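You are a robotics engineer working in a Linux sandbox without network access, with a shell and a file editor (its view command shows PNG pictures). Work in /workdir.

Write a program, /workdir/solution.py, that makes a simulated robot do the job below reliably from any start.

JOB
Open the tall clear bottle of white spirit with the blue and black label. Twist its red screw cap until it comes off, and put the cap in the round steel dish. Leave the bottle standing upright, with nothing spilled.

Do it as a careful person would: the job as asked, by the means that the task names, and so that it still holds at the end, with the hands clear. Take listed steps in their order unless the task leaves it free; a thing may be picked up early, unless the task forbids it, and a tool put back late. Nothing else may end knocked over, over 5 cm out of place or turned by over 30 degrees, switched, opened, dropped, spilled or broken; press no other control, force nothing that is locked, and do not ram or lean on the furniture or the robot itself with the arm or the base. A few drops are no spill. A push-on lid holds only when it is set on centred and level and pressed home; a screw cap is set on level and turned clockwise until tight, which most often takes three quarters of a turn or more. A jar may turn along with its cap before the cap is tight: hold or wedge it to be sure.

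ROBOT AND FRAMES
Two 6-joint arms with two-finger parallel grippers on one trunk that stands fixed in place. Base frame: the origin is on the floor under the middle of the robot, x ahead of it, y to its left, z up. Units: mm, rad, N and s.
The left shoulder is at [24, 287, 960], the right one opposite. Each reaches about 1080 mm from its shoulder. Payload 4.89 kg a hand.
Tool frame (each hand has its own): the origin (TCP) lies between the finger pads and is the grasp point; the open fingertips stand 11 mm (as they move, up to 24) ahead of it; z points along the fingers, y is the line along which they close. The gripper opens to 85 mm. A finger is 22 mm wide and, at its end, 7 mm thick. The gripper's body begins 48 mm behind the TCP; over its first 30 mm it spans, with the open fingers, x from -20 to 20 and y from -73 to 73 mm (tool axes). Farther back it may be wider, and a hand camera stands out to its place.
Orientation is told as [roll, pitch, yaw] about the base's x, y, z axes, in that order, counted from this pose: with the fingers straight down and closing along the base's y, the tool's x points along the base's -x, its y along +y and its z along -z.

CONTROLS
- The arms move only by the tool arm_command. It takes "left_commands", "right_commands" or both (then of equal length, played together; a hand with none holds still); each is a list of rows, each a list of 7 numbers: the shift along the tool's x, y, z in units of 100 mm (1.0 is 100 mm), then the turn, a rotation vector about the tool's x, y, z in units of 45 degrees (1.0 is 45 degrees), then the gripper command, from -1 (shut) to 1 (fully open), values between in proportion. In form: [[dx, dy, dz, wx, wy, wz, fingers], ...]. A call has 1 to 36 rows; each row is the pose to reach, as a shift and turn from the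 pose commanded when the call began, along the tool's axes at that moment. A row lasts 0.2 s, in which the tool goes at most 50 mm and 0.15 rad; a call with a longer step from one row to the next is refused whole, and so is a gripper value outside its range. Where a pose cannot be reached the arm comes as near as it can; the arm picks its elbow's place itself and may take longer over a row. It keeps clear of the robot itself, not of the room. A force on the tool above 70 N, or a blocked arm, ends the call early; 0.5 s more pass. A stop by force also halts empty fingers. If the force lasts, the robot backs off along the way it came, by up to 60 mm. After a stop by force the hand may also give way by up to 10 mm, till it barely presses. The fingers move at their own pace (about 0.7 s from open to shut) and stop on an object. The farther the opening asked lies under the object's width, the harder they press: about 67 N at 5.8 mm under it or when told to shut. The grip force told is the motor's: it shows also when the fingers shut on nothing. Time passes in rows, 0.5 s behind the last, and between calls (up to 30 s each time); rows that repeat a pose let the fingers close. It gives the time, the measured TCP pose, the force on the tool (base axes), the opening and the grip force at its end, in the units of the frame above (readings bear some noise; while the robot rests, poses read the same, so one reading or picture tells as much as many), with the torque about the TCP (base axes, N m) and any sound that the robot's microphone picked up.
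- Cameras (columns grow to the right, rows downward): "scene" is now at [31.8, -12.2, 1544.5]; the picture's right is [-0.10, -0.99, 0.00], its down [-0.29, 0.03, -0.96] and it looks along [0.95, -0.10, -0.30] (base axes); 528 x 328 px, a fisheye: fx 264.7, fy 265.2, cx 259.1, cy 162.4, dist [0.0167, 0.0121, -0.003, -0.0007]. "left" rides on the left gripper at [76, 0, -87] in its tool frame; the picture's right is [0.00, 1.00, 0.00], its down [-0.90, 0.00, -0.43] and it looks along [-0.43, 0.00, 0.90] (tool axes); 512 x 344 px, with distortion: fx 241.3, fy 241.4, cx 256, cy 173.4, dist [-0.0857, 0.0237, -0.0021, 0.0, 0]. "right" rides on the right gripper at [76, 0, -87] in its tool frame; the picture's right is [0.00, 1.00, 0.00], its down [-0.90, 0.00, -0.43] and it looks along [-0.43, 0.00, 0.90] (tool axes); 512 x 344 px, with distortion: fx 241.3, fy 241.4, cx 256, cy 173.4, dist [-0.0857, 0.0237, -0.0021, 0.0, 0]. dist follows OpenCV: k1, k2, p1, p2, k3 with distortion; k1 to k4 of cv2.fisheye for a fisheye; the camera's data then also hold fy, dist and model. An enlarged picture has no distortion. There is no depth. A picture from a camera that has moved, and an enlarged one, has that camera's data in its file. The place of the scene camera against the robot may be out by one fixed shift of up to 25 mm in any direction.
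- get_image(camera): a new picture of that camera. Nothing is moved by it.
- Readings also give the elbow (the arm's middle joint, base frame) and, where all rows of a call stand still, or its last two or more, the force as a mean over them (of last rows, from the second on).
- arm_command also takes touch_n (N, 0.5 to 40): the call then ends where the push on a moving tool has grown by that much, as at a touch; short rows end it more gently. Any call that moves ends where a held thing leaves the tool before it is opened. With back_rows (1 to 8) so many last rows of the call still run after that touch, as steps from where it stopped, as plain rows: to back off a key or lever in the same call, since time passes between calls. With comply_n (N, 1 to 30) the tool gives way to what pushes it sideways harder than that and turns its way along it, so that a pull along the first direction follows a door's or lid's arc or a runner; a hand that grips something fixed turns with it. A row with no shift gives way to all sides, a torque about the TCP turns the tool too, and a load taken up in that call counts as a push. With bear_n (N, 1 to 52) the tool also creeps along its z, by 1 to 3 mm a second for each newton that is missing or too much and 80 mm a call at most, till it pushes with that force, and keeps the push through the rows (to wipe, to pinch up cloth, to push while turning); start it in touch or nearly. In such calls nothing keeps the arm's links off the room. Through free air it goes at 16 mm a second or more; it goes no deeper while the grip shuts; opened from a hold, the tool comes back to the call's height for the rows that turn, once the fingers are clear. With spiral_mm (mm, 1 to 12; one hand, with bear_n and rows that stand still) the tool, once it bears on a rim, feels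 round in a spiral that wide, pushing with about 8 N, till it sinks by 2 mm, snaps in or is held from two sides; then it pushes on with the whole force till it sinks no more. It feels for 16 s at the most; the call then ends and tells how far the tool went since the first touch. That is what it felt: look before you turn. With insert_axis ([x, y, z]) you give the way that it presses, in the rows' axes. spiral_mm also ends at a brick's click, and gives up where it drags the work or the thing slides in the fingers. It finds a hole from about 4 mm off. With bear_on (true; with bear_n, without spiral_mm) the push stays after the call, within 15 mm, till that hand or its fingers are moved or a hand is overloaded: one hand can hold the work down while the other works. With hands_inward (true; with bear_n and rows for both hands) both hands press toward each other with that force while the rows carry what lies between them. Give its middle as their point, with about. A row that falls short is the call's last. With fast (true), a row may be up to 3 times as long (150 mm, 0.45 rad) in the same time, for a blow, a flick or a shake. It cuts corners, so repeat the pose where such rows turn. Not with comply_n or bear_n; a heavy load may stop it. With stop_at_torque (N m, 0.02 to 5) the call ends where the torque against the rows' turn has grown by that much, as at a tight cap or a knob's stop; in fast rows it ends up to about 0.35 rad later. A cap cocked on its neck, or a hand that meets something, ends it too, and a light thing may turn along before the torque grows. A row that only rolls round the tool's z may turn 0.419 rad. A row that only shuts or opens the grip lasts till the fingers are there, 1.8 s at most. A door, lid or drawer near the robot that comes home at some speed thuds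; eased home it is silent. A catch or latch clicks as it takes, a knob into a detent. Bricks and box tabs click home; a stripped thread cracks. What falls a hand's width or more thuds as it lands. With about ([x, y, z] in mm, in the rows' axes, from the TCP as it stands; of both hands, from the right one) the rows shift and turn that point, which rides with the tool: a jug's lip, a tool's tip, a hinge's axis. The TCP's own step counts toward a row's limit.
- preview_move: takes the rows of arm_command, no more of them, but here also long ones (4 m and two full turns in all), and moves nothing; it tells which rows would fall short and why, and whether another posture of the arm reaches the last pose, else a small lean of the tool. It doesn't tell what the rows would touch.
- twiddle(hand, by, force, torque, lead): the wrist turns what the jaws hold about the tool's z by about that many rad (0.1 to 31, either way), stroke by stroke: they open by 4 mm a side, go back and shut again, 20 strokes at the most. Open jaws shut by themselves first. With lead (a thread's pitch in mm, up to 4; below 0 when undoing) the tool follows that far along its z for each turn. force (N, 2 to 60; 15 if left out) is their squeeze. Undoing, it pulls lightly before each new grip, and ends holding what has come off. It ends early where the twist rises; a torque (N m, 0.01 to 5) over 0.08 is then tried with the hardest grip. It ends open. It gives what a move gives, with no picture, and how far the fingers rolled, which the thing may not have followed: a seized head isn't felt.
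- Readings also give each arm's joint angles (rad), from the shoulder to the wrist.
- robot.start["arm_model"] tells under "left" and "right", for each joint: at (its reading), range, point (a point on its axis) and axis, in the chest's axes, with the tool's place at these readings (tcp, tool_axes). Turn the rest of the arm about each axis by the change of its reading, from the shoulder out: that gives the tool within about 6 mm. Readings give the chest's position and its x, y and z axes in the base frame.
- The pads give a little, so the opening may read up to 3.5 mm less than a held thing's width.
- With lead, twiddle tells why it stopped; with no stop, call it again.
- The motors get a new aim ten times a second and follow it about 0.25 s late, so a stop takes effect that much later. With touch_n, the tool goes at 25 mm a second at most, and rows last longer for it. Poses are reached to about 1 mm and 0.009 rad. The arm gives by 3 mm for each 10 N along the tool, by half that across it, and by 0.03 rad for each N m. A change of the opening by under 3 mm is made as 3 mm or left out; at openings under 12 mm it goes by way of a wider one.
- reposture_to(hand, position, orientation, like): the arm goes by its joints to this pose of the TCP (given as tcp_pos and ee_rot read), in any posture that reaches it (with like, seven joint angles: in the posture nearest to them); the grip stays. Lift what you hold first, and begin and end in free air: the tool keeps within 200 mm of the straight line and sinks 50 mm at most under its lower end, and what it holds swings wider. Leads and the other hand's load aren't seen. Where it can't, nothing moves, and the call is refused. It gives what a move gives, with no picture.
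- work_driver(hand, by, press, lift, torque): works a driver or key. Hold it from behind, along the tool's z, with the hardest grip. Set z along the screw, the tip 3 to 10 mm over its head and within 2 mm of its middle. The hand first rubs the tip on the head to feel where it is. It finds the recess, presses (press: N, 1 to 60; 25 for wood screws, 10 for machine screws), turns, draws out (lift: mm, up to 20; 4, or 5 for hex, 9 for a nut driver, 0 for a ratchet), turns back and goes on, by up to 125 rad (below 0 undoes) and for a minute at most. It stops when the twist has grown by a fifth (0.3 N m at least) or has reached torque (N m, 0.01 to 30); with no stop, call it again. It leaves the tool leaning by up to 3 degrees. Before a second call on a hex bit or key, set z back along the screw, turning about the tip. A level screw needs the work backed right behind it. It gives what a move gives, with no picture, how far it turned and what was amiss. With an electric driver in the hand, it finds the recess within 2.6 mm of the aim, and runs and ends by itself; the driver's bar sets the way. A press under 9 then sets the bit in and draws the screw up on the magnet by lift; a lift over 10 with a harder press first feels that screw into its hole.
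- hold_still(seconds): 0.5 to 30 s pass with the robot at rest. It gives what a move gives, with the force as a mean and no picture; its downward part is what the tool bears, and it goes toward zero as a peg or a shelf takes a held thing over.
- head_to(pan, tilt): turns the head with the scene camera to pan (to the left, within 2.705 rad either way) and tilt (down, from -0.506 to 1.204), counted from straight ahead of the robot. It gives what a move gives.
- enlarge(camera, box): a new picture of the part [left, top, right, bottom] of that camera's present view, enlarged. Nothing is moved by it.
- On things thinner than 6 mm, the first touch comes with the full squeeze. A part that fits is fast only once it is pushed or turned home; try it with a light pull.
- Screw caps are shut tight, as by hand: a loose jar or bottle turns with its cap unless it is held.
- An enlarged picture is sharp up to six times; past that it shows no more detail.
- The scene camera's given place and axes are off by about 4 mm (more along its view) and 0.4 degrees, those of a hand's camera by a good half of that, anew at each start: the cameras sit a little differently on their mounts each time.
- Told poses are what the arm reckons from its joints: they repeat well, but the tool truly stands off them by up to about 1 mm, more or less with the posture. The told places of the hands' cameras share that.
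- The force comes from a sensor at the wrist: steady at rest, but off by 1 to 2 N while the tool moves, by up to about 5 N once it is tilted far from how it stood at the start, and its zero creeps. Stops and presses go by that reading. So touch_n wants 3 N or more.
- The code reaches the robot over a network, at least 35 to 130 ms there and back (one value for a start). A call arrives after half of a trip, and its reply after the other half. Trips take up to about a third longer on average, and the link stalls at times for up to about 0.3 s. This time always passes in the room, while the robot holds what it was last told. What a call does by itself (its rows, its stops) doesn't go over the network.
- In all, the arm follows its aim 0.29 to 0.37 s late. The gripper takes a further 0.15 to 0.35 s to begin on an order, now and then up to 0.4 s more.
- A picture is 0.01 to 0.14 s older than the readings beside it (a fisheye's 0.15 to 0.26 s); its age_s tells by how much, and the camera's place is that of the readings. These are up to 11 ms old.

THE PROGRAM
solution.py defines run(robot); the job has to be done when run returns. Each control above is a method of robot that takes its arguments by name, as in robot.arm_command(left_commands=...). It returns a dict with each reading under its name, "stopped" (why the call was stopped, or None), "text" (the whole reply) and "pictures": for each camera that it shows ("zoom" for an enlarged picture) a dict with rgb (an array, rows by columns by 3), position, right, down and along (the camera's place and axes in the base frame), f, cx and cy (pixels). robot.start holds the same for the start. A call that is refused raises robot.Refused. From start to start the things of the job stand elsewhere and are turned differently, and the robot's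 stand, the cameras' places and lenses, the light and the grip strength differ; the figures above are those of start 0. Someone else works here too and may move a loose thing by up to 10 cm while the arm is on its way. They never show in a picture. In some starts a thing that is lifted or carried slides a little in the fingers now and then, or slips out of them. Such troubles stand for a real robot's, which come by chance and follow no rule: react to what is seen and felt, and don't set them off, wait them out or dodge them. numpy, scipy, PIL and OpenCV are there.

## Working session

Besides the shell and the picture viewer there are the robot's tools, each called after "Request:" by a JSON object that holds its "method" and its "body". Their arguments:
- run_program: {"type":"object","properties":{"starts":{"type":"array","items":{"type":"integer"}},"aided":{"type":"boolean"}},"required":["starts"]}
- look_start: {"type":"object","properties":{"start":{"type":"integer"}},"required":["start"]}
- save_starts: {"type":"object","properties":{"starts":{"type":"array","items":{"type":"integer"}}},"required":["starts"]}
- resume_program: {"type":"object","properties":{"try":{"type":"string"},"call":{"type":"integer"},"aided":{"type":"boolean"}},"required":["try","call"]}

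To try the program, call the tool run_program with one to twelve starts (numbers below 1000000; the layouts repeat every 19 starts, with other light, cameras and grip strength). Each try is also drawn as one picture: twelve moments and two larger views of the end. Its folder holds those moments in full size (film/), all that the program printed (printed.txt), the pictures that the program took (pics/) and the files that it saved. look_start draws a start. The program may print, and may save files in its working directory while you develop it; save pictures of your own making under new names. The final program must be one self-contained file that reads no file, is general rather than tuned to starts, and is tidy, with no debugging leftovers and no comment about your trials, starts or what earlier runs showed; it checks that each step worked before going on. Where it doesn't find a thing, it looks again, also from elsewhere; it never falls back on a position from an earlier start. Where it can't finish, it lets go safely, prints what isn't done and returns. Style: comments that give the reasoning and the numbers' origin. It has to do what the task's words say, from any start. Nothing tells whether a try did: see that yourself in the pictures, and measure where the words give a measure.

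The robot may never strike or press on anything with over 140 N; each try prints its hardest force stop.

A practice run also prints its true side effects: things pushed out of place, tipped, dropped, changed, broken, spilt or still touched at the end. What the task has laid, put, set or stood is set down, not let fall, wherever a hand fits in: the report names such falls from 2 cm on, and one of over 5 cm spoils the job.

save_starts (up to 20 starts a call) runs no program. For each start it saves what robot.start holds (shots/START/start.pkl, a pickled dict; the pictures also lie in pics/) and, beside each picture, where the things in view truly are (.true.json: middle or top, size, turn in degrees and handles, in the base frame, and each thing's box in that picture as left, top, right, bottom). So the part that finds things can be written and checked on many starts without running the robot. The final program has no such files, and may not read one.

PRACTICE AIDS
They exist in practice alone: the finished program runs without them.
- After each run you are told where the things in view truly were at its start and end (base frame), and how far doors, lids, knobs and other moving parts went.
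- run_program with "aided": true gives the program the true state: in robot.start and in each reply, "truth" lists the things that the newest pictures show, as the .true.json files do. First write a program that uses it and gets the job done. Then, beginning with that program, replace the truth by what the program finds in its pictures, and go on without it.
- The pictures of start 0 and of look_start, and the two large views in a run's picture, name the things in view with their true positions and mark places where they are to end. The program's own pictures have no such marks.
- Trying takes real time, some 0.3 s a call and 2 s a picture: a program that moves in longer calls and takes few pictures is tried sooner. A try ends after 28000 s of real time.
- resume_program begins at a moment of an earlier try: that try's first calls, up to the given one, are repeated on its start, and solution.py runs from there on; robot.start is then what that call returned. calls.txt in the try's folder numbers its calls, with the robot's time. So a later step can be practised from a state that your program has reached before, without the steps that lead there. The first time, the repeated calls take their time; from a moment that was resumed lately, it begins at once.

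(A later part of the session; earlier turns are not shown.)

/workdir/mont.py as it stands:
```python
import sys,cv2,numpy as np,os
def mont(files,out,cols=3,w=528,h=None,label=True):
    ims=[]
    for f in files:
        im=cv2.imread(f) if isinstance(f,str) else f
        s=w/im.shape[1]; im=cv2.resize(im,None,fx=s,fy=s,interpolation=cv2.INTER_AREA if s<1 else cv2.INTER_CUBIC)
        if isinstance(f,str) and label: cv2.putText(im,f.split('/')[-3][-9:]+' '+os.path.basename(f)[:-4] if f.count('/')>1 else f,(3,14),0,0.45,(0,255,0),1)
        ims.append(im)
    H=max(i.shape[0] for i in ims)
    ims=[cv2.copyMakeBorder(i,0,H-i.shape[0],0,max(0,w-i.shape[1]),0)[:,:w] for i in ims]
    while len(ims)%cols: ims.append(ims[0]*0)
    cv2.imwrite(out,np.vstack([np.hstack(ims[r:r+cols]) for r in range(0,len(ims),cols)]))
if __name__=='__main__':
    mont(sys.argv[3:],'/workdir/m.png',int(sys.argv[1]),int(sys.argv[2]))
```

```bash
cd /workdir && cut -c1-200 runs/039_start600014/calls.txt | head -220
```

```text
1 2.3 s arm_command
2 4.9 s arm_command
3 6.1 s head_to
4 6.2 s get_image
5 6.3 s enlarge
6 6.5 s enlarge
7 7.6 s head_to
8 7.7 s get_image
9 7.8 s enlarge
10 8.0 s enlarge
11 8.1 s enlarge
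12 8.2 s enlarge
13 8.3 s enlarge
14 8.4 s enlarge
15 8.5 s enlarge
16 13.4 s arm_command
17 13.5 s enlarge
18 16.1 s arm_command
19 16.2 s enlarge
20 19.5 s arm_command
21 19.6 s enlarge
22 22.4 s arm_command
23 22.5 s enlarge
24 26.3 s arm_command
25 26.4 s enlarge
26 30.9 s arm_command
27 31.0 s enlarge
28 31.2 s enlarge
29 31.3 s enlarge
30 31.4 s enlarge
31 31.5 s enlarge
32 31.7 s enlarge
33 31.8 s enlarge
34 31.9 s enlarge
35 32.0 s enlarge
36 37.0 s arm_command
37 37.1 s enlarge
38 40.0 s arm_command
39 40.1 s enlarge
40 42.6 s arm_command
41 42.7 s enlarge
42 45.3 s arm_command
43 45.4 s enlarge
44 48.8 s arm_command
45 48.9 s enlarge
46 49.0 s enlarge
47 51.0 s arm_command
48 51.1 s enlarge
49 51.2 s enlarge
50 52.4 s arm_command
51 52.5 s enlarge
52 52.7 s enlarge
53 54.0 s arm_command
54 54.1 s enlarge
55 54.2 s enlarge
56 56.8 s arm_command
57 56.9 s enlarge
58 59.3 s arm_command
59 59.4 s enlarge
60 62.0 s arm_command
61 63.5 s arm_command
62 63.6 s enlarge
63 63.8 s enlarge
64 66.9 s arm_command
65 67.0 s enlarge
66 67.2 s enlarge
67 70.5 s arm_command
68 70.7 s enlarge
69 70.8 s enlarge
70 74.4 s arm_command
71 74.5 s enlarge
72 74.6 s enlarge
73 77.2 s arm_command
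74 78.9 s arm_command
75 80.2 s arm_command
76 81.5 s arm_command
77 83.2 s arm_command
78 85.5 s arm_command
79 85.7 s enlarge
80 85.8 s enlarge
81 85.9 s enlarge
82 86.1 s enlarge
83 87.1 s arm_command
84 87.2 s enlarge
85 87.4 s enlarge
86 88.5 s arm_command
87 88.6 s enlarge
88 88.8 s enlarge
89 90.0 s arm_command
90 90.1 s enlarge
91 90.2 s enlarge
92 92.8 s arm_command
93 92.9 s enlarge
94 95.5 s arm_command
95 95.6 s enlarge
96 98.3 s arm_command
97 102.7 s arm_command
98 105.3 s arm_command
99 105.4 s enlarge
100 107.4 s arm_command
101 107.6 s enlarge
102 109.5 s arm_command
103 109.6 s enlarge
104 110.8 s arm_command
105 112.5 s arm_command
106 115.3 s arm_command
107 118.0 s arm_command
108 127.5 s twiddle
109 130.1 s arm_command
110 130.2 s enlarge
111 132.0 s arm_command
112 132.1 s enlarge
113 133.8 s arm_command
114 133.9 s enlarge
115 135.3 s arm_command
116 139.1 s arm_command
117 140.8 s arm_command
118 142.6 s arm_command
119 142.7 s enlarge
120 142.8 s enlarge
121 144.5 s arm_command
122 146.3 s arm_command
123 149.6 s arm_command
124 151.3 s arm_command
125 151.4 s enlarge
126 153.0 s arm_command
127 153.1 s enlarge
128 153.3 s enlarge
129 154.7 s arm_command
130 155.6 s arm_command
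131 157.7 s arm_command
132 160.1 s arm_command
133 160.2 s enlarge
134 160.4 s enlarge
135 160.5 s enlarge
136 161.5 s arm_command
137 161.6 s enlarge
138 162.9 s arm_command
139 163.0 s enlarge
140 164.3 s arm_command
141 164.4 s enlarge
142 167.2 s arm_command
143 167.3 s enlarge
144 169.8 s arm_command
145 169.9 s enlarge
146 172.6 s arm_command
147 173.9 s arm_command
148 174.0 s enlarge
149 174.2 s enlarge
150 177.5 s arm_command
151 177.6 s enlarge
152 179.4 s arm_command
153 180.7 s arm_command
154 182.5 s arm_command
155 184.8 s arm_command
156 184.9 s enlarge
157 185.1 s enlarge
158 185.2 s enlarge
159 186.2 s arm_command
160 186.3 s enlarge
161 187.5 s arm_command
162 187.6 s enlarge
163 188.8 s arm_command
164 188.9 s enlarge
165 191.8 s arm_command
166 191.9 s enlarge
167 194.3 s arm_command
168 194.4 s enlarge
169 196.8 s arm_command
170 198.2 s arm_command
171 198.3 s enlarge
172 198.4 s enlarge
173 200.6 s arm_command
174 201.6 s arm_command
175 203.7 s arm_command
176 206.1 s arm_command
177 206.2 s enlarge
178 210.2 s arm_command
179 210.2 s enlarge
180 210.4 s enlarge
181 210.5 s enlarge
182 213.6 s arm_command
183 213.7 s enlarge
184 215.5 s arm_command
185 215.6 s enlarge
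186 216.8 s arm_command
187 216.9 s enlarge
188 218.0 s arm_command
189 218.1 s enlarge
190 220.9 s arm_command
191 221.0 s enlarge
192 223.4 s arm_command
193 223.5 s enlarge
194 226.2 s arm_command
195 227.5 s arm_command
196 227.6 s enlarge
197 227.7 s enlarge
198 230.9 s arm_command
199 231.0 s enlarge
200 231.1 s enlarge
201 234.7 s arm_command
202 237.2 s arm_command
203 238.6 s arm_command
204 241.3 s arm_command
205 243.7 s arm_command
206 243.8 s enlarge
207 243.9 s enlarge
208 248.1 s arm_command
```

View /workdir/m.png

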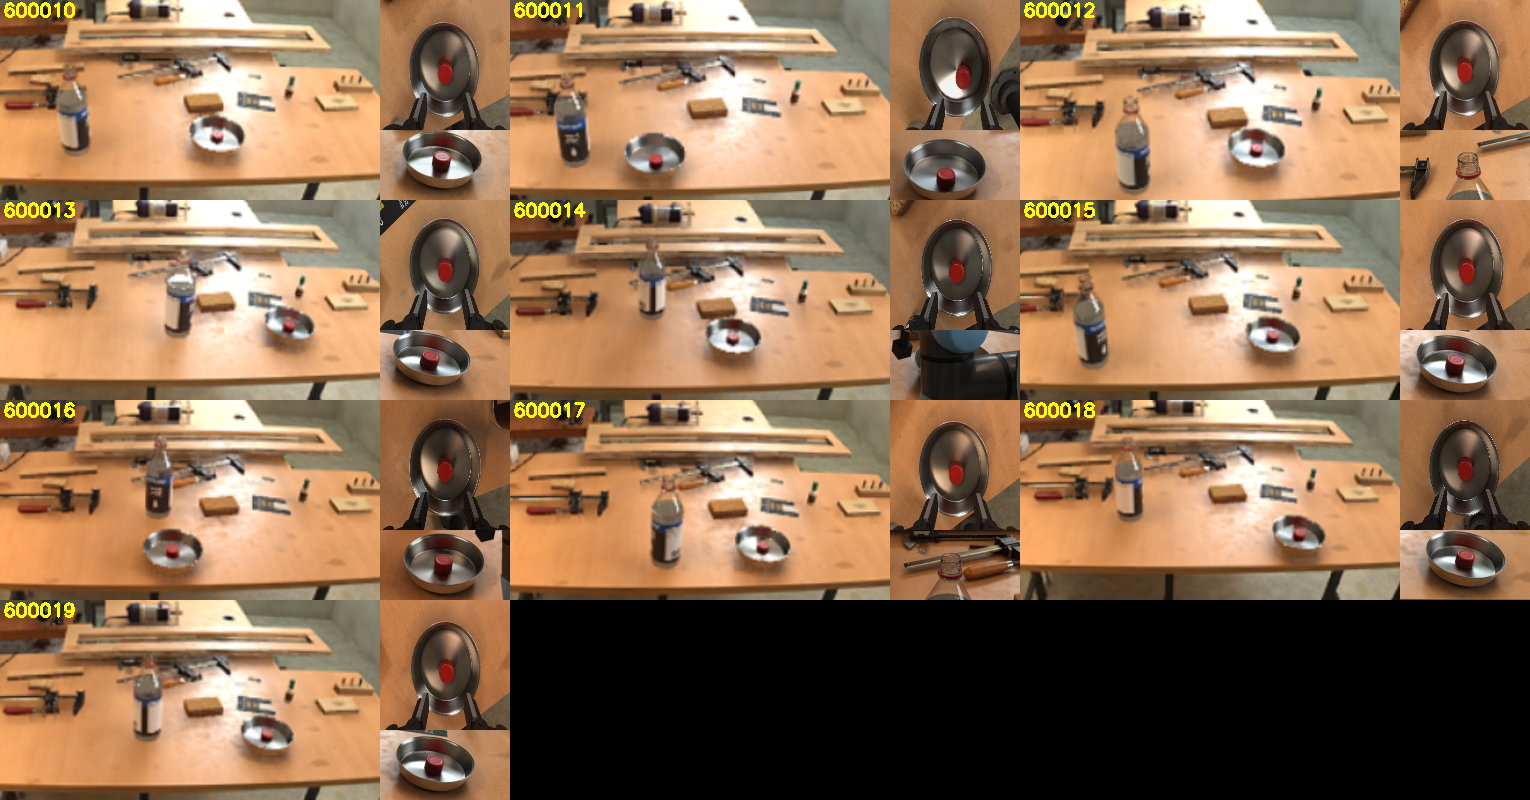

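View /workdir/runs/039_start600014/film.png

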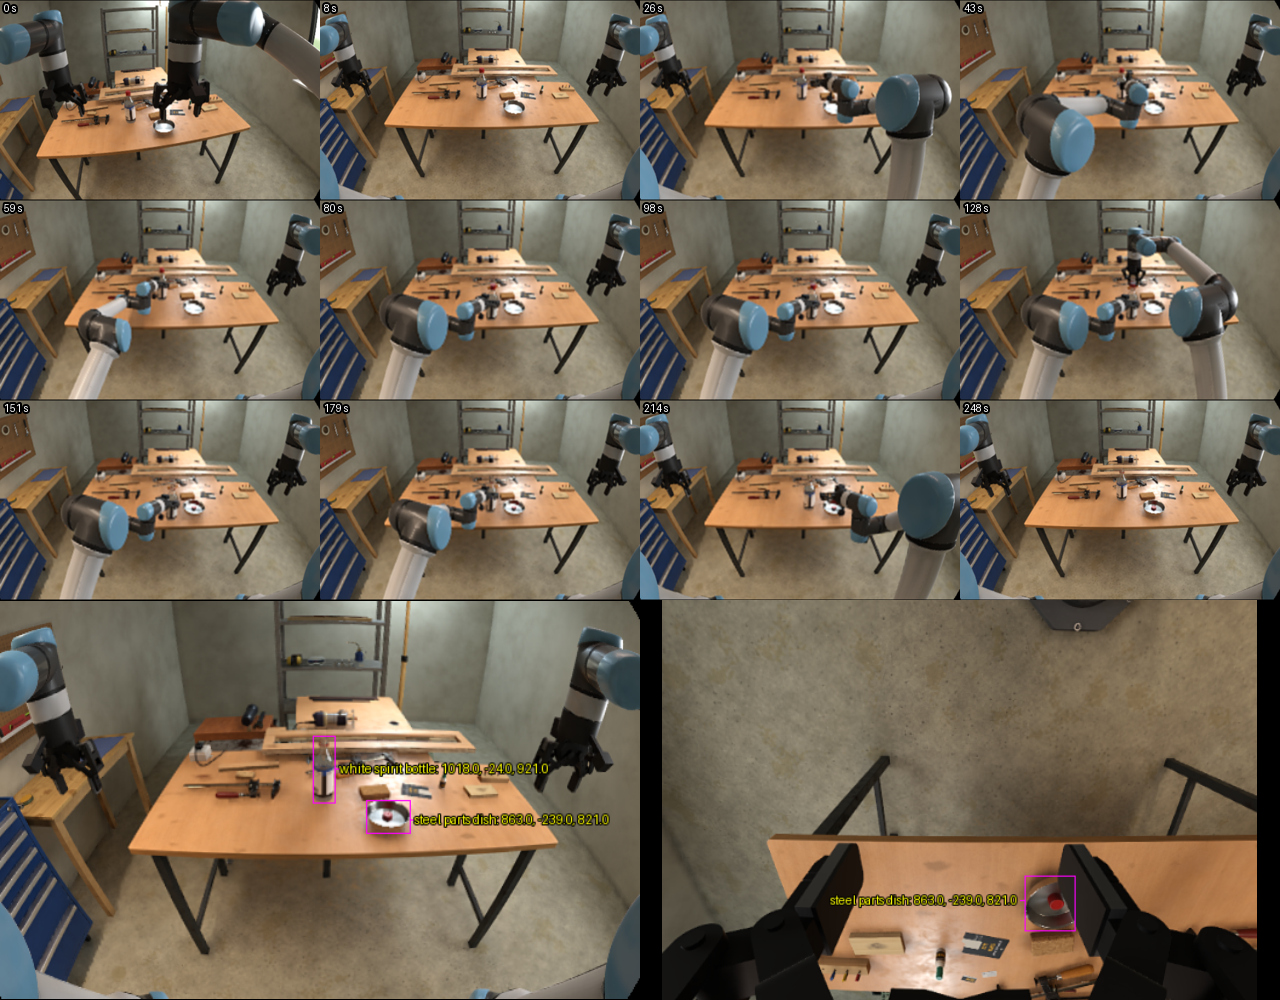

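```bash
cd /workdir && cat zp.py; sed -n 1,330p solution.py
```

```text
import sys,pickle,cv2,numpy as np
from mont import mont
import core
D=pickle.load(open(f'runs/{sys.argv[1]}/dev.pkl','rb'))
sel=[int(a) for a in sys.argv[2:]]
ims=[]
for n,cam,p,T,sh in D['pics']:
    if sel and not (n in sel if len(sel)!=2 else sel[0]<=n<=sel[1]): continue
    im=p['rgb'][...,::-1].copy()
    for o in core.red_outlines(p): cv2.polylines(im,[o.astype(np.int32)],True,(0,255,0),1)
    cv2.putText(im,f'{n} {cam}',(5,30),0,1.0,(0,255,255),2); ims.append(im)
c=min(len(ims),6 if len(ims)>12 else 4); mont(ims,'m.png',c,min(400,1500//c))
"""Unscrew the red cap of the white spirit bottle and put it in the steel dish.

One hand (the holder) takes the bottle from the side. The other (the twister)
takes the cap from above, unscrews it and sets it down in the dish. Fingers that
point down reach less far than level ones, so a far bottle is first brought to a
free spot on the bench, and afterwards put back where it stood.

Lengths are in mm, angles in rad, places in the base frame.
"""
from contextlib import suppress

import cv2
import numpy as np
from scipy import ndimage, sparse
from scipy.optimize import least_squares
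from scipy.sparse.csgraph import dijkstra
from scipy.spatial.transform import Rotation

UP = np.array([0.0, 0.0, 1.0])
HANDS = ("left", "right")
OTHER = {"left": "right", "right": "left"}
ANGLES = np.linspace(0, 2 * np.pi, 48, endpoint=False)
CIRCLE = np.column_stack([np.cos(ANGLES), np.sin(ANGLES), 0 * ANGLES])

# Measured sizes of the things. The bottle's place is told by its "top": the middle
# of the shut cap's upper face. The bench's height follows from it.
BOTTLE_RADIUS, BOTTLE_HEIGHT = 38.0, 246.0
CAP_WIDTH, CAP_HEIGHT, THREAD_PITCH = 35.0, 22.0, 3.0
DISH_RADIUS, DISH_HEIGHT, DISH_FLOOR = 74.0, 42.0, 14.0

# The holder's fingers point 20 degrees down, which gives the longest reach. They grip the
# straight wall above the centre of gravity, high enough for the wrist to clear the dish.
HOLD_PITCH, HOLD_HEIGHT = np.radians(20), 133.0
# The thin bottle yields once it is vented, and creases at about 64 mm. Jaws set to
# 66 mm can't get there, and still press with some 25 N against the cap's 0.9 N m.
HOLD_OPENING = 66.0
# So low a carry that a bottle which slips out simply stands on the bench again.
CARRY_HEIGHT = 12.0
# Around the cap the fingertips stand 23 mm ahead of the TCP: with the TCP 4 mm over
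# the cap they end just above its lower edge, so the cap meets the dish first.
CAP_GRIP = CAP_HEIGHT + 4.0
# TCP over the bottle's top, at which a held cap clears the neck by 20 mm.
OVER_TOP = 45.0
FULLY_OPEN, LOOSE_ROUND_CAP = 85.0, 55.0
# Roll of the twister's wrist as it takes the cap: 0.2 rad inside the range that twiddle uses.
WOUND_UP = 2.4
# The arm is never planned straighter than this much short of its full length.
MIN_SLACK = 5.0
# More than any measuring error: a thing that is off by this much has been moved.
MOVED = 15.0
# A cap in full view fits its silhouette to 0.3 mm or so; a partly hidden one doesn't.
GOOD_FIT = 0.8
# The spread of a value that a fit is to leave as it is.
FIXED = 1e-3
# Pan and tilt of the head: the first has the bench's front half in the middle of the picture.
HEAD_POSES = ((0, 0.62), (-0.35, 0.62), (0.35, 0.62), (0, 0.35), (0, 0.9))
# Cells of the bench map: 10 mm wide, over all that the arms reach ahead of the robot.
CELL = 10.0
MAP_X, MAP_Y = np.arange(450, 1200, CELL), np.arange(-700, 701, CELL)
CELLS = np.stack(np.meshgrid(MAP_X, MAP_Y, indexing="ij"), -1)

NOT_OPEN, NOT_IN_DISH = "the bottle isn't open", "the cap isn't in the dish"


class GiveUp(Exception):
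    """The job can't be carried on."""


# ---------------------------------------------------------------- geometry

def circles(*radius_and_height):
    return np.vstack([CIRCLE * radius + UP * height for radius, height in radius_and_height])


# The red parts, from the bottle's top: cap with tamper ring, and the ring that stays behind.
SHUT_SHAPE = circles((15.8, 0), (17.0, -2), (17.0, -27.5))
OPEN_SHAPE = circles((17.0, -23), (17.0, -27.5))


def at_height(xy, z):
    xy = np.asarray(xy, float)[..., :2]
    return np.concatenate([xy, np.full(xy.shape[:-1] + (1,), z)], -1)


def apart(a, b):
    """Distance as seen from above."""
    return np.linalg.norm(np.asarray(a)[..., :2] - np.asarray(b)[..., :2], axis=-1)


def level(yaw):
    return np.stack([np.cos(yaw), np.sin(yaw), 0.0 * yaw], -1)


def tool_axes(yaw, pitch=np.pi / 2, roll=0.0):
    """Fingers toward yaw and pitched down; at roll 0 the camera is under or behind them."""
    z = level(yaw) * np.cos(pitch) - UP * np.sin(pitch)
    y = level(yaw + np.pi / 2)
    return np.stack([np.cross(y, z), y, z], -1) @ Rotation.from_rotvec(UP * roll).as_matrix()


def clearance(balls, others):
    """Least gap between two sets of balls, each [..., ball, (x, y, z, radius)]."""
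    a, b = balls[..., :, None, :], others[..., None, :, :]
    gaps = np.linalg.norm(a[..., :3] - b[..., :3], axis=-1) - a[..., 3] - b[..., 3]
    return gaps.min(axis=(-2, -1))


def as_balls(centres_and_radii):
    return np.stack([np.concatenate([c, np.full(c.shape[:-1] + (1,), r)], -1)
                     for c, r in centres_and_radii], -2)


def bottle_balls(top):
    return as_balls([(top - UP * depth, radius)
                     for depth, radius in ((15, 20), (85, 40), (135, 40), (190, 40))])


class Arm:
    """Reach and bulk of one arm, from the robot's own arm model. Takes arrays of places."""

    # Balls round fingers, knuckles, body, camera and cable box (tool frame, and radius).
    HAND = ((0, 0, 0, 35), (0, 50, -45, 28), (0, -50, -45, 28), (0, 0, -80, 45),
            (0, 0, -130, 45), (0, 0, -185, 45), (76, 0, -100, 30), (-50, 0, -95, 25))

    def __init__(self, start, hand):
        model = start["arm_model"][hand]
        point, axis = np.array(model["point"]), np.array(model["axis"])
        to_tcp, fingers = np.array(model["tcp"]) - point[5], np.array(model["tool_axes"][2])
        self.shoulder = np.array(start["chest position"]) + at_height(point[0], point[1][2])
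        self.length = sum(np.linalg.norm(np.cross(point[j] - point[i], axis[1]))
                          for i, j in ((1, 3), (3, 4)))
        self.side_offset = (point[5] - point[0]) @ axis[1]
        self.hand_length = to_tcp @ fingers
        self.wrist_link = abs(to_tcp @ axis[5])
        self.roll_sign = np.sign(axis[6] @ fingers)

    def bearing(self, place):
        return np.arctan2(place[..., 1] - self.shoulder[1], place[..., 0] - self.shoulder[0])

    def heading(self, wrist):
        """Yaw of the plane that the arm bends in; the wrist lies beside that plane."""
        return self.bearing(wrist) - np.arcsin(self.side_offset / apart(wrist, self.shoulder))

    def wrist_joints(self, pos, rot):
        last = pos - self.hand_length * rot[..., 2]
        across = level(self.heading(last) + np.pi / 2)
        link = np.cross(rot[..., 2], across)
        middle = last - self.wrist_link * link / np.linalg.norm(link, axis=-1, keepdims=True)
        return middle - self.side_offset * across, middle, last

    def slack(self, pos, rot):
        """By how much the arm stays short of being stretched straight."""
        first = self.wrist_joints(pos, rot)[0]
        return self.length - np.linalg.norm(first - self.shoulder, axis=-1)

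    def within_reach(self, pos, rot):
        """The place itself, or else drawn level toward the shoulder until it is reached."""
        while self.slack(pos, rot) < MIN_SLACK and apart(pos, self.shoulder) > 400:
            pos = pos - 5 * level(self.bearing(pos))
        return pos

    def balls(self, pos, rot):
        joints = self.wrist_joints(pos, rot)
        inward = self.shoulder - joints[0]
        forearm = joints[0] + 100 * inward / np.linalg.norm(inward, axis=-1, keepdims=True)
        return as_balls([(pos + rot @ ball[:3], ball[3]) for ball in self.HAND]
                        + [(joint, 55) for joint in (*joints, forearm)])


# ---------------------------------------------------------------- pictures

def camera_axes(pic):
    return np.column_stack([pic["right"], pic["down"], pic["along"]])


def shifted(pic, shift):
    """The picture with its camera's place corrected along the camera's own axes."""
    return {**pic, "position": pic["position"] + camera_axes(pic) @ shift}


def project(pic, points):
    """Pixels of points, by OpenCV's lens models (without the tiny tangential terms)."""
    x, y, z = np.moveaxis((points - pic["position"]) @ camera_axes(pic), -1, 0)
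    k = pic.get("dist", np.zeros(4))
    if pic.get("model") == "fisheye":
        off_axis = np.hypot(x, y) + 1e-9
        angle = np.arctan2(off_axis, z)
        scale = angle * np.polyval([*k[3::-1], 1], angle ** 2) / off_axis
    else:
        z = np.maximum(z, 1.0)
        scale = np.polyval([k[1], k[0], 1], (x * x + y * y) / (z * z)) / z
    return np.stack([pic["cx"] + pic["f"] * x * scale,
                     pic["cy"] + pic.get("fy", pic["f"]) * y * scale], -1)


def sight_lines(pic, pixels):
    """Directions through pixels of an enlarged picture, which has no distortion."""
    rays = at_height((pixels - [pic["cx"], pic["cy"]]) / pic["f"], 1.0) @ camera_axes(pic).T
    return rays / np.linalg.norm(rays, axis=-1, keepdims=True)


def on_plane(pic, pixels, z):
    rays = sight_lines(pic, pixels)
    return pic["position"] + rays * (z - pic["position"][2]) / np.minimum(rays[..., 2:], -1e-3)


def from_above(pic, xs, ys, z):
    """The level plane at height z as a map, with rows along xs and columns along ys."""
    pixels = project(pic, at_height(np.stack(np.meshgrid(xs, ys, indexing="ij"), -1), z))
    smooth = cv2.GaussianBlur(pic["rgb"].astype(np.float32), (0, 0), 1.0)
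    return cv2.remap(smooth, pixels.astype(np.float32), None, cv2.INTER_LINEAR)


def warmth(rgb):
    """About 0.4 on the orange bench, and under 0.2 on steel and on the floor."""
    return (rgb[..., 0] - rgb[..., 2]) / (rgb[..., 0] + rgb[..., 2] + 20)


def lightness(rgb):
    """Logarithmic, so that a step in it doesn't depend on the exposure."""
    return np.log(rgb.sum(-1) + 30)


def red_outlines(pic, cut=0.3):
    """Outlines of pure red patches. Red has as little green as blue, unlike orange wood:
    this measure is about 0.6 on the cap and under 0.2 on wood, so the cut lies between."""
    r, g, b = np.moveaxis(cv2.GaussianBlur(pic["rgb"].astype(np.float32), (0, 0), 0.8), -1, 0)
    red = ((r - np.maximum(g, b) - np.abs(g - b)) / (r + 20) > cut).astype(np.uint8)
    red = cv2.morphologyEx(red, cv2.MORPH_CLOSE, np.ones((7, 7), np.uint8))  # bridge highlights
    found = cv2.findContours(red, cv2.RETR_EXTERNAL, cv2.CHAIN_APPROX_NONE)[0]
    return [outline[:, 0].astype(float) for outline in found if len(outline) > 30]


def misfit(pic, outline, top, shape, blur):
    """How far (mm) the shape's silhouette, widened by blur, overshoots the outline all round.
    One side hardly counts. Seen from well above, that is the upper one: a glint may
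    whiten the cap's face, and the neck hides the ring's far side. Else it is the lower
    one, which is seen through the neck's flange."""
    ways, sight = CIRCLE[::3, :2], top - pic["position"]
    from_high = sight[2] < -0.35 * np.linalg.norm(sight)
    unsure = project(pic, top + (20 if from_high else -20) * UP) - project(pic, top)
    weight = np.where(ways @ unsure > 0.3 * np.linalg.norm(unsure), 0.04, 1.0)
    over = (project(pic, top + shape) @ ways.T).max(0) - (outline @ ways.T).max(0) - 0.5
    return weight * (over * (sight @ pic["along"]) / pic["f"] + blur)


def fit_top(sightings, shape, guess, spread, camera_spread=FIXED):
    """Fit the bottle's top, and the camera's shift, to pairs of picture and outline. The
    spreads say how well each is known beforehand. Outlines are good to 0.5 mm, and blur
    or glints make a whole one wider or narrower by about as much.
    Gives the top, the shift, and the misfit that is left."""
    def misfits(x):
        return np.concatenate([misfit(shifted(pic, x[3:6]), outline, guess + x[:3], shape, blur)
                               for (pic, outline), blur in zip(sightings, x[6:])])

    known = np.r_[np.broadcast_to(spread, 3), [camera_spread] * 3, [0.5] * len(sightings)]
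    x = least_squares(lambda x: np.r_[misfits(x) / 0.5, x / known], np.zeros(len(known)),
                      loss="soft_l1", x_scale=np.minimum(known, 5)).x
    return guess + x[:3], x[3:6], np.sqrt(np.mean(misfits(x) ** 2))


def hull_area(pixels):
    return cv2.contourArea(cv2.convexHull(pixels.astype(np.float32)))


def trimmed(outline):
    """The outline without offshoots under 0.7 times as thick as its body. A red pencil or the
    like makes those when it lies behind the cap."""
    corner = outline.min(0) - 2
    mask = np.zeros((np.ptp(outline, axis=0) + 5).astype(int)[::-1], np.uint8)
    cv2.fillPoly(mask, [(outline - corner).astype(np.int32)], 1)
    depth = ndimage.distance_transform_edt(mask)
    body = ndimage.distance_transform_edt(depth < 0.7 * depth.max()) < 0.75 * depth.max()
    return np.argwhere(body & (mask > 0))[:, ::-1] + corner


def as_top(pic, outline, shape, height, least_fill):
    """The bottle's top, if the patch has the shape's form and fills a fair part of it; else
    None. The patch's width tells its range; with a height given, its place must agree."""
    width = np.ptp(outline[:, 0]) + 1
    ray = sight_lines(pic, (outline.min(0) + outline.max(0)) / 2)
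    guess = pic["position"] + ray * CAP_WIDTH * pic["f"] / width - UP * shape[:, 2].mean()
    if height is not None:
        if abs(guess[2] - height) > 0.2 * np.linalg.norm(guess - pic["position"]):
            return None
        guess = at_height(guess, height)
    spread = (500, 500, 500 if height is None else 1.0)
    top, _, left_over = fit_top([(pic, outline)], shape, guess, spread)
    fill = hull_area(outline) / hull_area(project(pic, top + shape))
    right_height = height is None or abs(top[2] - height) < 8
    return top if left_over < GOOD_FIT and least_fill < fill < 1.3 and right_height else None


def top_candidates(pic, shape, height=None):
    """(top, outline) for each red patch that could be the bottle's. Deep shadows on the wood
    are reddish and may run into that patch; a stricter cut then parts them."""
    found = []
    for cut in (0.3, 0.42):
        for outline in red_outlines(pic, cut):
            top = as_top(pic, outline, shape, height, least_fill=0.4)  # half the ring is hidden
            if top is None and shape is SHUT_SHAPE:
                outline = trimmed(outline)
                top = as_top(pic, outline, shape, height, least_fill=0.85)
            if top is not None:
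                found.append((top, outline))
        if found:
            break
    return found


def silhouette(pic, points):
    mask = np.zeros(pic["rgb"].shape[:2], np.uint8)
    return cv2.fillConvexPoly(mask, cv2.convexHull(project(pic, points).astype(np.int32)), 1) > 0


def has_blue_label(pic, top):
    """The label's blue band runs all round, and fills about a tenth of the bottle's
    silhouette between 90 and 140 mm under the top. The robot's blue is greener."""
    inside = silhouette(pic, top + circles((BOTTLE_RADIUS, -90), (BOTTLE_RADIUS, -140)))
    r, g, b = pic["rgb"][inside].astype(float).T
    return np.sum((b > 1.3 * r + 10) & (b - g > g - r)) > 0.02 * max(len(b), 1000)


def find_rim(pic, near, search):
    """The dish's rim within search of near, at near's height: the circle that is greyer or
    darker just inside than just outside all the way round. Gives its middle and the share
    of the circle that agrees. Polished steel mirrors the bench and glare whitens the wood,
    so colour alone won't do. A full vote takes a third of the bench's warmth, or about
    half of its light."""
    step, border = 3.0, 30
```

```bash
cd /workdir && sed -n 640,1000p solution.py
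```

```text
        if sum(seen is None for seen in sightings) > 1:
            return False
        sightings = [seen for seen in sightings if seen]
        guess, spread = sightings[-1][2], 50
        if self.height_known:
            guess, spread = at_height(guess, self.top[2]), (50, 50, FIXED)
        top, shift, left_over = fit_top([seen[:2] for seen in sightings], self.shape, guess, spread,
                                        camera_spread=2.0)  # as told for a hand's camera
        if left_over > GOOD_FIT:  # the views disagree: the bottle was moved meanwhile
            return False
        self.top = top
        self.camera_shift[hand] = self.camera_shift[hand] + shift
        self.calibrated.add(hand)
        return True

    def calibrate_from_side(self, hand):
        """Two opposite rolls cancel the camera's error across the fingers, and two ways of
        facing the cap, 63 degrees apart, the one along them."""
        sightings = []
        for swing, rolls in ((-0.55, (1.5, -1.5)), (0.55, (-1.5, 1.5)), (0.0, (0.0,))):
            self.stand_off(hand, swing, rolls[0])
            for roll in rolls:
                if roll != rolls[0]:
                    self.roll_to(hand, roll)
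                sightings.append(self.sight_bottle(hand))
        return self.calibrate(hand, sightings)

    def calibrate_from_above(self, hand):
        """Three rolls a third of a turn apart, ending wound clockwise, ready to unscrew."""
        sightings = []
        for roll in (WOUND_UP - 4.2, WOUND_UP - 2.1, WOUND_UP):
            self.roll_to(hand, roll)
            sightings.append(self.sight_bottle(hand))
        return self.calibrate(hand, sightings)

    def measure_bottle(self, hand):
        """Measure the top with the hand's camera. Gives the scene camera's sighting of it,
        which is only of use if the bottle stood still meanwhile; None if it has none."""
        for _ in range(4):
            before = self.sight_bottle("scene")
            if self.calibrate_from_side(hand):
                self.leave_bottle()
                after = self.sight_bottle("scene")
                # One picture tells the range poorly, so compare at the top's height.
                places = [on_plane(pic, project(pic, top), self.top[2])
                          for pic, _, top in filter(None, (before, after))]
                if not places or (len(places) == 2 and apart(*places) < MOVED):
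                    self.height_known = True
                    return after
            self.refind_bottle()
        raise GiveUp("the bottle's place can't be measured")

    def survey(self):
        """Measure the bottle with the nearer hand. The scene camera's place may be 25 mm
        out: it is corrected by that measure, and only then is the bench mapped."""
        hand = min(HANDS, key=lambda h: apart(self.top, self.arm[h].shoulder))
        seen = self.measure_bottle(hand)
        if seen:
            self.camera_shift["scene"] = fit_top([seen[:2]], self.shape, self.top, FIXED, 10.0)[1]
            self.calibrated.add("scene")
        if not self.see_dish("scene"):
            self.search(self.find_dish, "dish")
        pic = self.look("scene", at_height(self.top, self.bench) - [80, 0, 0], 420)
        self.behind_edge, self.from_clutter = map_bench(pic, self.top, self.rim)
        self.other_reds = self.scan_for_caps()

    def caps_in_view(self, camera, centre, radius):
        """Places of all on the bench that looks like the cap, bar the bottle's own top."""
        pic = self.look(camera, at_height(centre, self.bench), radius)
        top = on_plane(pic, project(pic, self.top - 20 * UP), self.bench)
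        return [cap for cap in loose_caps(pic, self.ground(centre)) if apart(cap, top) > 50]

    def scan_for_caps(self):
        return [cap for y in np.arange(-600, 601, 300)
                for cap in self.caps_in_view("scene", (self.rim[0] + 30, y), 250)]

    def ground(self, place):
        return self.bench + DISH_FLOOR * (apart(place, self.rim) < DISH_RADIUS - 15)

    # ---- planning

    def hold_pose(self, hand, top, back=0.0, rise=0.0):
        """The holder's pose at the bottle, facing away from its shoulder. The palm meets the
        bottle when the TCP is 4 mm past its axis, and the pads lose it at 10 mm short of
        that axis: aim between."""
        yaw = self.arm[hand].bearing(top)
        place = at_height(top, self.bench + HOLD_HEIGHT + rise) - (2 + back) * level(yaw)
        return place, tool_axes(yaw, HOLD_PITCH)

    def hold_slack(self, hand, top):
        return self.arm[hand].slack(*self.hold_pose(hand, top))

    def can_hold(self, hand, top):
        return self.hold_slack(hand, top) > MIN_SLACK

    def gap_to_things(self, places):
        """What a bottle at these places leaves to the dish, and to a loose cap."""
        gap = apart(places, self.rim) - DISH_RADIUS
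        if self.loose_cap is not None:
            gap = np.minimum(gap, apart(places, self.loose_cap) - CAP_WIDTH / 2)
        return gap - BOTTLE_RADIUS

    def crowding(self):
        """Cost of each cell for the bottle, and whether it can stand there at all."""
        to_things = self.gap_to_things(CELLS)
        to_edge, to_clutter = self.behind_edge - BOTTLE_RADIUS, self.from_clutter - BOTTLE_RADIUS
        free = (to_things > 12) & (to_edge > 8)
        return lack(to_things, 45) + lack(to_edge, 30) + lack(to_clutter, 25) + 200 * ~free, free

    def ways(self, hand):
        return cheapest_ways(1 + self.crowding()[0] + 200 * ~self.can_hold(hand, CELLS), self.top)

    def bench_poses(self, hand, place):
        """Poses (lean, roll, TCP, axes) that set the cap down at place, or pick it up there.
        The fingers lean outward no more than the reach demands; leaning fingers keep the
        camera behind them, so that they close across the lean."""
        arm = self.arm[hand]
        pos = at_height(place, self.ground(place) + CAP_GRIP)
        for lean in np.radians((0, 10, 20, 30, 40)):
            yaw = arm.bearing(pos) if lean else arm.heading(pos)
            rot = tool_axes(yaw, np.pi / 2 - lean)
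            if min(arm.slack(pos, rot), arm.slack(pos - 80 * rot[:, 2], rot)) > MIN_SLACK:
                return [(lean, roll, pos, tool_axes(yaw, np.pi / 2 - lean, roll))
                        for roll in ((0.0,) if lean else np.linspace(-2.6, 2.6, 9))]
        return []

    def high_over(self, hand, pos, rot):
        """A place above pos, as far as the reach goes, at a height that clears the bottle."""
        return self.arm[hand].within_reach(at_height(pos, self.top[2] + OVER_TOP), rot)

    def room_for(self, hand, pose, obstacles):
        """Clearance of the arm on its way down to one of the bench poses."""
        _, _, pos, rot = pose
        high, close = self.high_over(hand, pos, rot), pos - 80 * rot[:, 2]
        way = np.vstack([np.linspace(high, close, 4), (close + pos) / 2, pos])
        return np.min([clearance(at, obstacles) for at in self.arm[hand].balls(way, rot)], axis=0)

    def work_spot(self, holder):
        """(cost, spot) of the best spot to open the bottle at with this holder. The cost
        is the length of the carry, plus what is given up in room and in reach, weighed
        in mm of carry: 10 mm of missing room is worth a detour of some 40 mm."""
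        twister = OTHER[holder]
        poses = self.bench_poses(twister, self.rim)
        if not poses:
            return np.inf, None
        crowding, free = self.crowding()
        way = self.ways(holder)[0]
        spots = at_height(np.vstack([self.top[:2], CELLS[free]]), self.top[2])
        cost = np.r_[0, 300 + way[free] + 30 * crowding[free]]  # leaving it in place is best
        slack = np.minimum(self.arm[twister].slack(spots + OVER_TOP * UP, tool_axes(0.0)),
                           self.hold_slack(holder, spots))
        spots, cost, slack = (values[slack > MIN_SLACK] for values in (spots, cost, slack))
        if not len(spots):
            return np.inf, None
        holder_balls = self.arm[holder].balls(*self.hold_pose(holder, spots))
        by_bottle, by_holder = (
            np.max([self.room_for(twister, pose, balls) for pose in poses[::2]], axis=0)
            for balls in (bottle_balls(spots), holder_balls))
        lean = poses[0][0]
        cost += 60 * lack(slack, 20) + 40 * lack(by_bottle, 40) + 1000 * lean
        cost += np.minimum(20 * lack(by_holder, 40), 150)  # a holder in the way can simply leave
        return cost.min(), spots[cost.argmin()]

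    def plan(self):
        """The hand to take the bottle next, and the spot for the bottle. If the only hand
        that reaches it is needed as the twister, it first brings it nearer to the other."""
        hands = [hand for hand in HANDS if self.can_hold(hand, self.top)]
        plans = [(*self.work_spot(hand), hand) for hand in hands]
        cost, spot, hand = min(plans, key=lambda plan: plan[0], default=(np.inf, None, None))
        if np.isfinite(cost):
            return hand, spot
        if len(hands) != 1 or not self.bench_poses(hands[0], self.rim):
            raise GiveUp("the bottle or the dish is out of reach")
        return hands[0], self.handover_spot(hands[0], OTHER[hands[0]])

    def handover_spot(self, giver, taker):
        crowding, free = self.crowding()
        shared = free & (apart(CELLS, self.top) > MOVED)
        for hand in (giver, taker):
            shared &= self.hold_slack(hand, CELLS) > 25
        if not shared.any():
            raise GiveUp("there is no spot that both hands reach")
        cost = self.ways(giver)[0] + 30 * crowding
        return at_height(CELLS[shared][cost[shared].argmin()], self.top[2])

    def free_spot(self, place, hands):
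        """The place itself if the bottle can be stood there, or else the nearest such."""
        def reached(spots):
            return np.any([self.can_hold(hand, spots) for hand in hands], axis=0)

        if reached(place) and self.gap_to_things(place) > 8:
            return place
        crowding, free = self.crowding()
        cost = apart(CELLS, place) + 0.2 * apart(CELLS, self.top) + crowding
        usable = free & reached(CELLS)
        return at_height(CELLS[usable][cost[usable].argmin()], self.top[2])

    def spot_aside(self, hand, place, movers):
        """A spot for the bottle that leaves hand room to come down at place. The bottle's
        own is best, as that saves a carry; else one that is on the way there."""
        crowding, free = self.crowding()
        free &= np.any([self.can_hold(mover, CELLS) for mover in movers], axis=0)
        spots = np.vstack([self.free_spot(self.home, movers), at_height(CELLS[free], self.top[2])])
        room = np.max([self.room_for(hand, pose, bottle_balls(spots))
                       for pose in self.bench_poses(hand, place)], axis=0)
        carries = apart(spots, self.top) + apart(spots, self.home)
        cost = carries + np.r_[0, 300 + 30 * crowding[free]] + 100 * lack(room, 40)
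        return spots[cost.argmin()]

    # ---- handling the bottle

    def stand_off(self, hand, swing=0.0, roll=0.0):
        """Face the cap from 220 mm: out of touch even if the bottle comes 100 mm nearer."""
        if self.at_bottle != hand:
            self.leave_bottle()
        self.at_bottle = hand
        yaw = self.arm[hand].bearing(self.top) + swing
        rot = tool_axes(yaw, HOLD_PITCH, roll)
        self.go(hand, self.arm[hand].within_reach(self.top - 220 * level(yaw) + 10 * UP, rot), rot)

    def back_off(self, hand, distance):
        """Draw the hand straight back, level, so that its fingers pass the bottle."""
        pos, rot = self.pose(hand)
        ahead = np.cross(rot[:, 1], UP)
        self.move(hand, pos - distance * ahead + 0.3 * distance * UP, rot, step=20)

    def leave_bottle(self):
        """Take the hand away from the bottle; if it grips, it lets go first."""
        if self.at_bottle and self.opening[self.at_bottle] < FULLY_OPEN:
            self.release_bottle(self.at_bottle)
        if self.at_bottle:
            self.park(self.at_bottle)
            self.at_bottle = None

    def take_bottle(self, hand):
        """Grip the bottle. False, with the hand backed off and the bottle found anew, if it
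        turns out to stand elsewhere."""
        planned, there = self.top, True
        if hand not in self.calibrated and self.shape is SHUT_SHAPE:
            there = self.calibrate_from_side(hand)
        elif self.at_bottle != hand:
            self.stand_off(hand)

        # The bottle tips at a touch too light to feel, and falls once pushed by 55 mm. So the
        # hand comes in shorter steps than that and looks after each, riding high enough to
        # see the cap until the last stretch.
        self.see_bottle()
        for back, rise in ((160, 40), (115, 40), (70, 40), (35, 10), (0, 0)):
            if there and apart(self.top, planned) < MOVED:
                pace = {"step": 25} if back > 35 else {"step": 5, "touch_n": 6}
                there = self.move(hand, *self.hold_pose(hand, self.top, back, rise), **pace)
                self.see_bottle(hand if back > 35 else None)
        if there and apart(self.top, planned) < MOVED:
            self.empty_force = self.now[hand + "_force"][2]
            self.grip(hand, HOLD_OPENING)
            if self.holds_bottle(hand):
                if self.home is None:
                    self.home = self.top
                return True
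            self.grip(hand, FULLY_OPEN)
        self.back_off(hand, max(160 - apart(self.pose(hand)[0], planned), 20))
        self.refind_bottle()
        return False

    def holds_bottle(self, hand):
        return self.grips(hand, HOLD_OPENING - 1, 2 * BOTTLE_RADIUS)

    def bears_bottle(self, hand):
        """The bottle weighs 5.5 N; with under half of that on the hand, the bench has it."""
        return self.holds_bottle(hand) and self.empty_force - self.now[hand + "_force"][2] > 2.7

    def leans_in_hand(self):
        """Whether the carried bottle's top is off its place by more than 6 degrees give."""
        seen = self.sight_bottle("scene", CARRY_HEIGHT)
        return seen is not None and apart(seen[2], self.top) > 12

    def carry_bottle(self, hand, goal):
        """Carry the gripped bottle toward goal, set it down and let go. A change of the load
        stops the hand. If the bottle has slid or leans in the fingers, the carry ends
        there, and the caller takes it anew."""
        self.move(hand, self.pose(hand)[0] + CARRY_HEIGHT * UP, step=4)
        stops = 0
        while stops < 3 and apart(self.top, goal) > 3:
            if not self.bears_bottle(hand) or self.leans_in_hand():
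                break
            rim, before = self.rim, self.top
            if self.see_dish("scene") and apart(self.rim, rim) > MOVED:
                break
            way = self.ways(hand)[1](goal)
            further = way[(apart(way, self.top) > 55) & (apart(way, goal) > 20)]
            stage = self.hold_pose(hand, further[0] if len(further) else goal, rise=CARRY_HEIGHT)
            went = self.move(hand, *stage, step=5, touch_n=4)
            pos, rot = self.pose(hand)
            self.top = at_height(pos + 2 * rot[:, 2], self.top[2])
            stops += not went or apart(self.top, before) < 3
        self.release_bottle(hand)

    def release_bottle(self, hand):
        """Lower the bottle till the bench takes its weight, open, back off and see it stand."""
        low = at_height(self.pose(hand)[0], self.bench + HOLD_HEIGHT - 4)
        for _ in range(3):
            self.move(hand, low, step=2, touch_n=4)
            if not self.bears_bottle(hand):
                break
        self.grip(hand, FULLY_OPEN)
        self.back_off(hand, 140)
        self.refind_bottle()

    def hold_for_opening(self):
        """Get the bottle to a spot that the twister reaches, and hold it. Gives the holder.
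        After a carry it is gripped afresh, so that it stands square on the bench."""
        for _ in range(14):
            if "scene" not in self.calibrated and self.sight_bottle("scene"):
                self.survey()  # the cap was hidden from that camera where it stood before
            self.see_dish("scene")
            hand, spot = self.plan()
            in_place = apart(self.top, spot) < 1
            if self.take_bottle(hand):
                if in_place:
                    return hand
                self.carry_bottle(hand, spot)
        raise GiveUp("got no hold of the bottle")

    def move_bottle(self, place, hands=HANDS):
        """Stand the bottle at place, using these hands only, and take the hand away."""
        for _ in range(20):
            self.see_dish("scene")
            goal = self.free_spot(place, hands)
            if apart(self.top, goal) < MOVED:
                self.leave_bottle()
                if apart(self.top, goal) < 2 * MOVED:
                    return
                continue
            able = [h for h in hands if self.can_hold(h, self.top)]
            if not able:
                break
            hand = max(able, key=lambda h: (self.can_hold(h, goal), h == self.at_bottle,
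                                            self.hold_slack(h, goal)))
            if not self.can_hold(hand, goal):
                goal = self.handover_spot(hand, OTHER[hand])
            if (hand == self.at_bottle and self.holds_bottle(hand)) or self.take_bottle(hand):
                self.carry_bottle(hand, goal)
        raise GiveUp("the bottle can't be moved where it should go")

    # ---- handling the cap

    def holds_cap(self, hand):
        return self.grips(hand, CAP_HEIGHT - 4, CAP_WIDTH + 8)

    def take_cap(self, hand):
        """Measure the cap from above, come down round it and shut the fingers."""
        heading = self.arm[hand].heading(self.top)
        self.go(hand, self.top + OVER_TOP * UP, tool_axes(heading))
        for _ in range(3):
            if self.calibrate_from_above(hand):
                rot = tool_axes(heading, roll=WOUND_UP)
                self.go(hand, self.top + 25 * UP, rot, step=10)
                if self.move(hand, self.top + (CAP_GRIP - CAP_HEIGHT) * UP, rot, step=5, touch_n=6):
                    self.grip(hand, 0.0)
                    if self.grips(hand, CAP_WIDTH - 4, CAP_WIDTH + 3):
                        return
```

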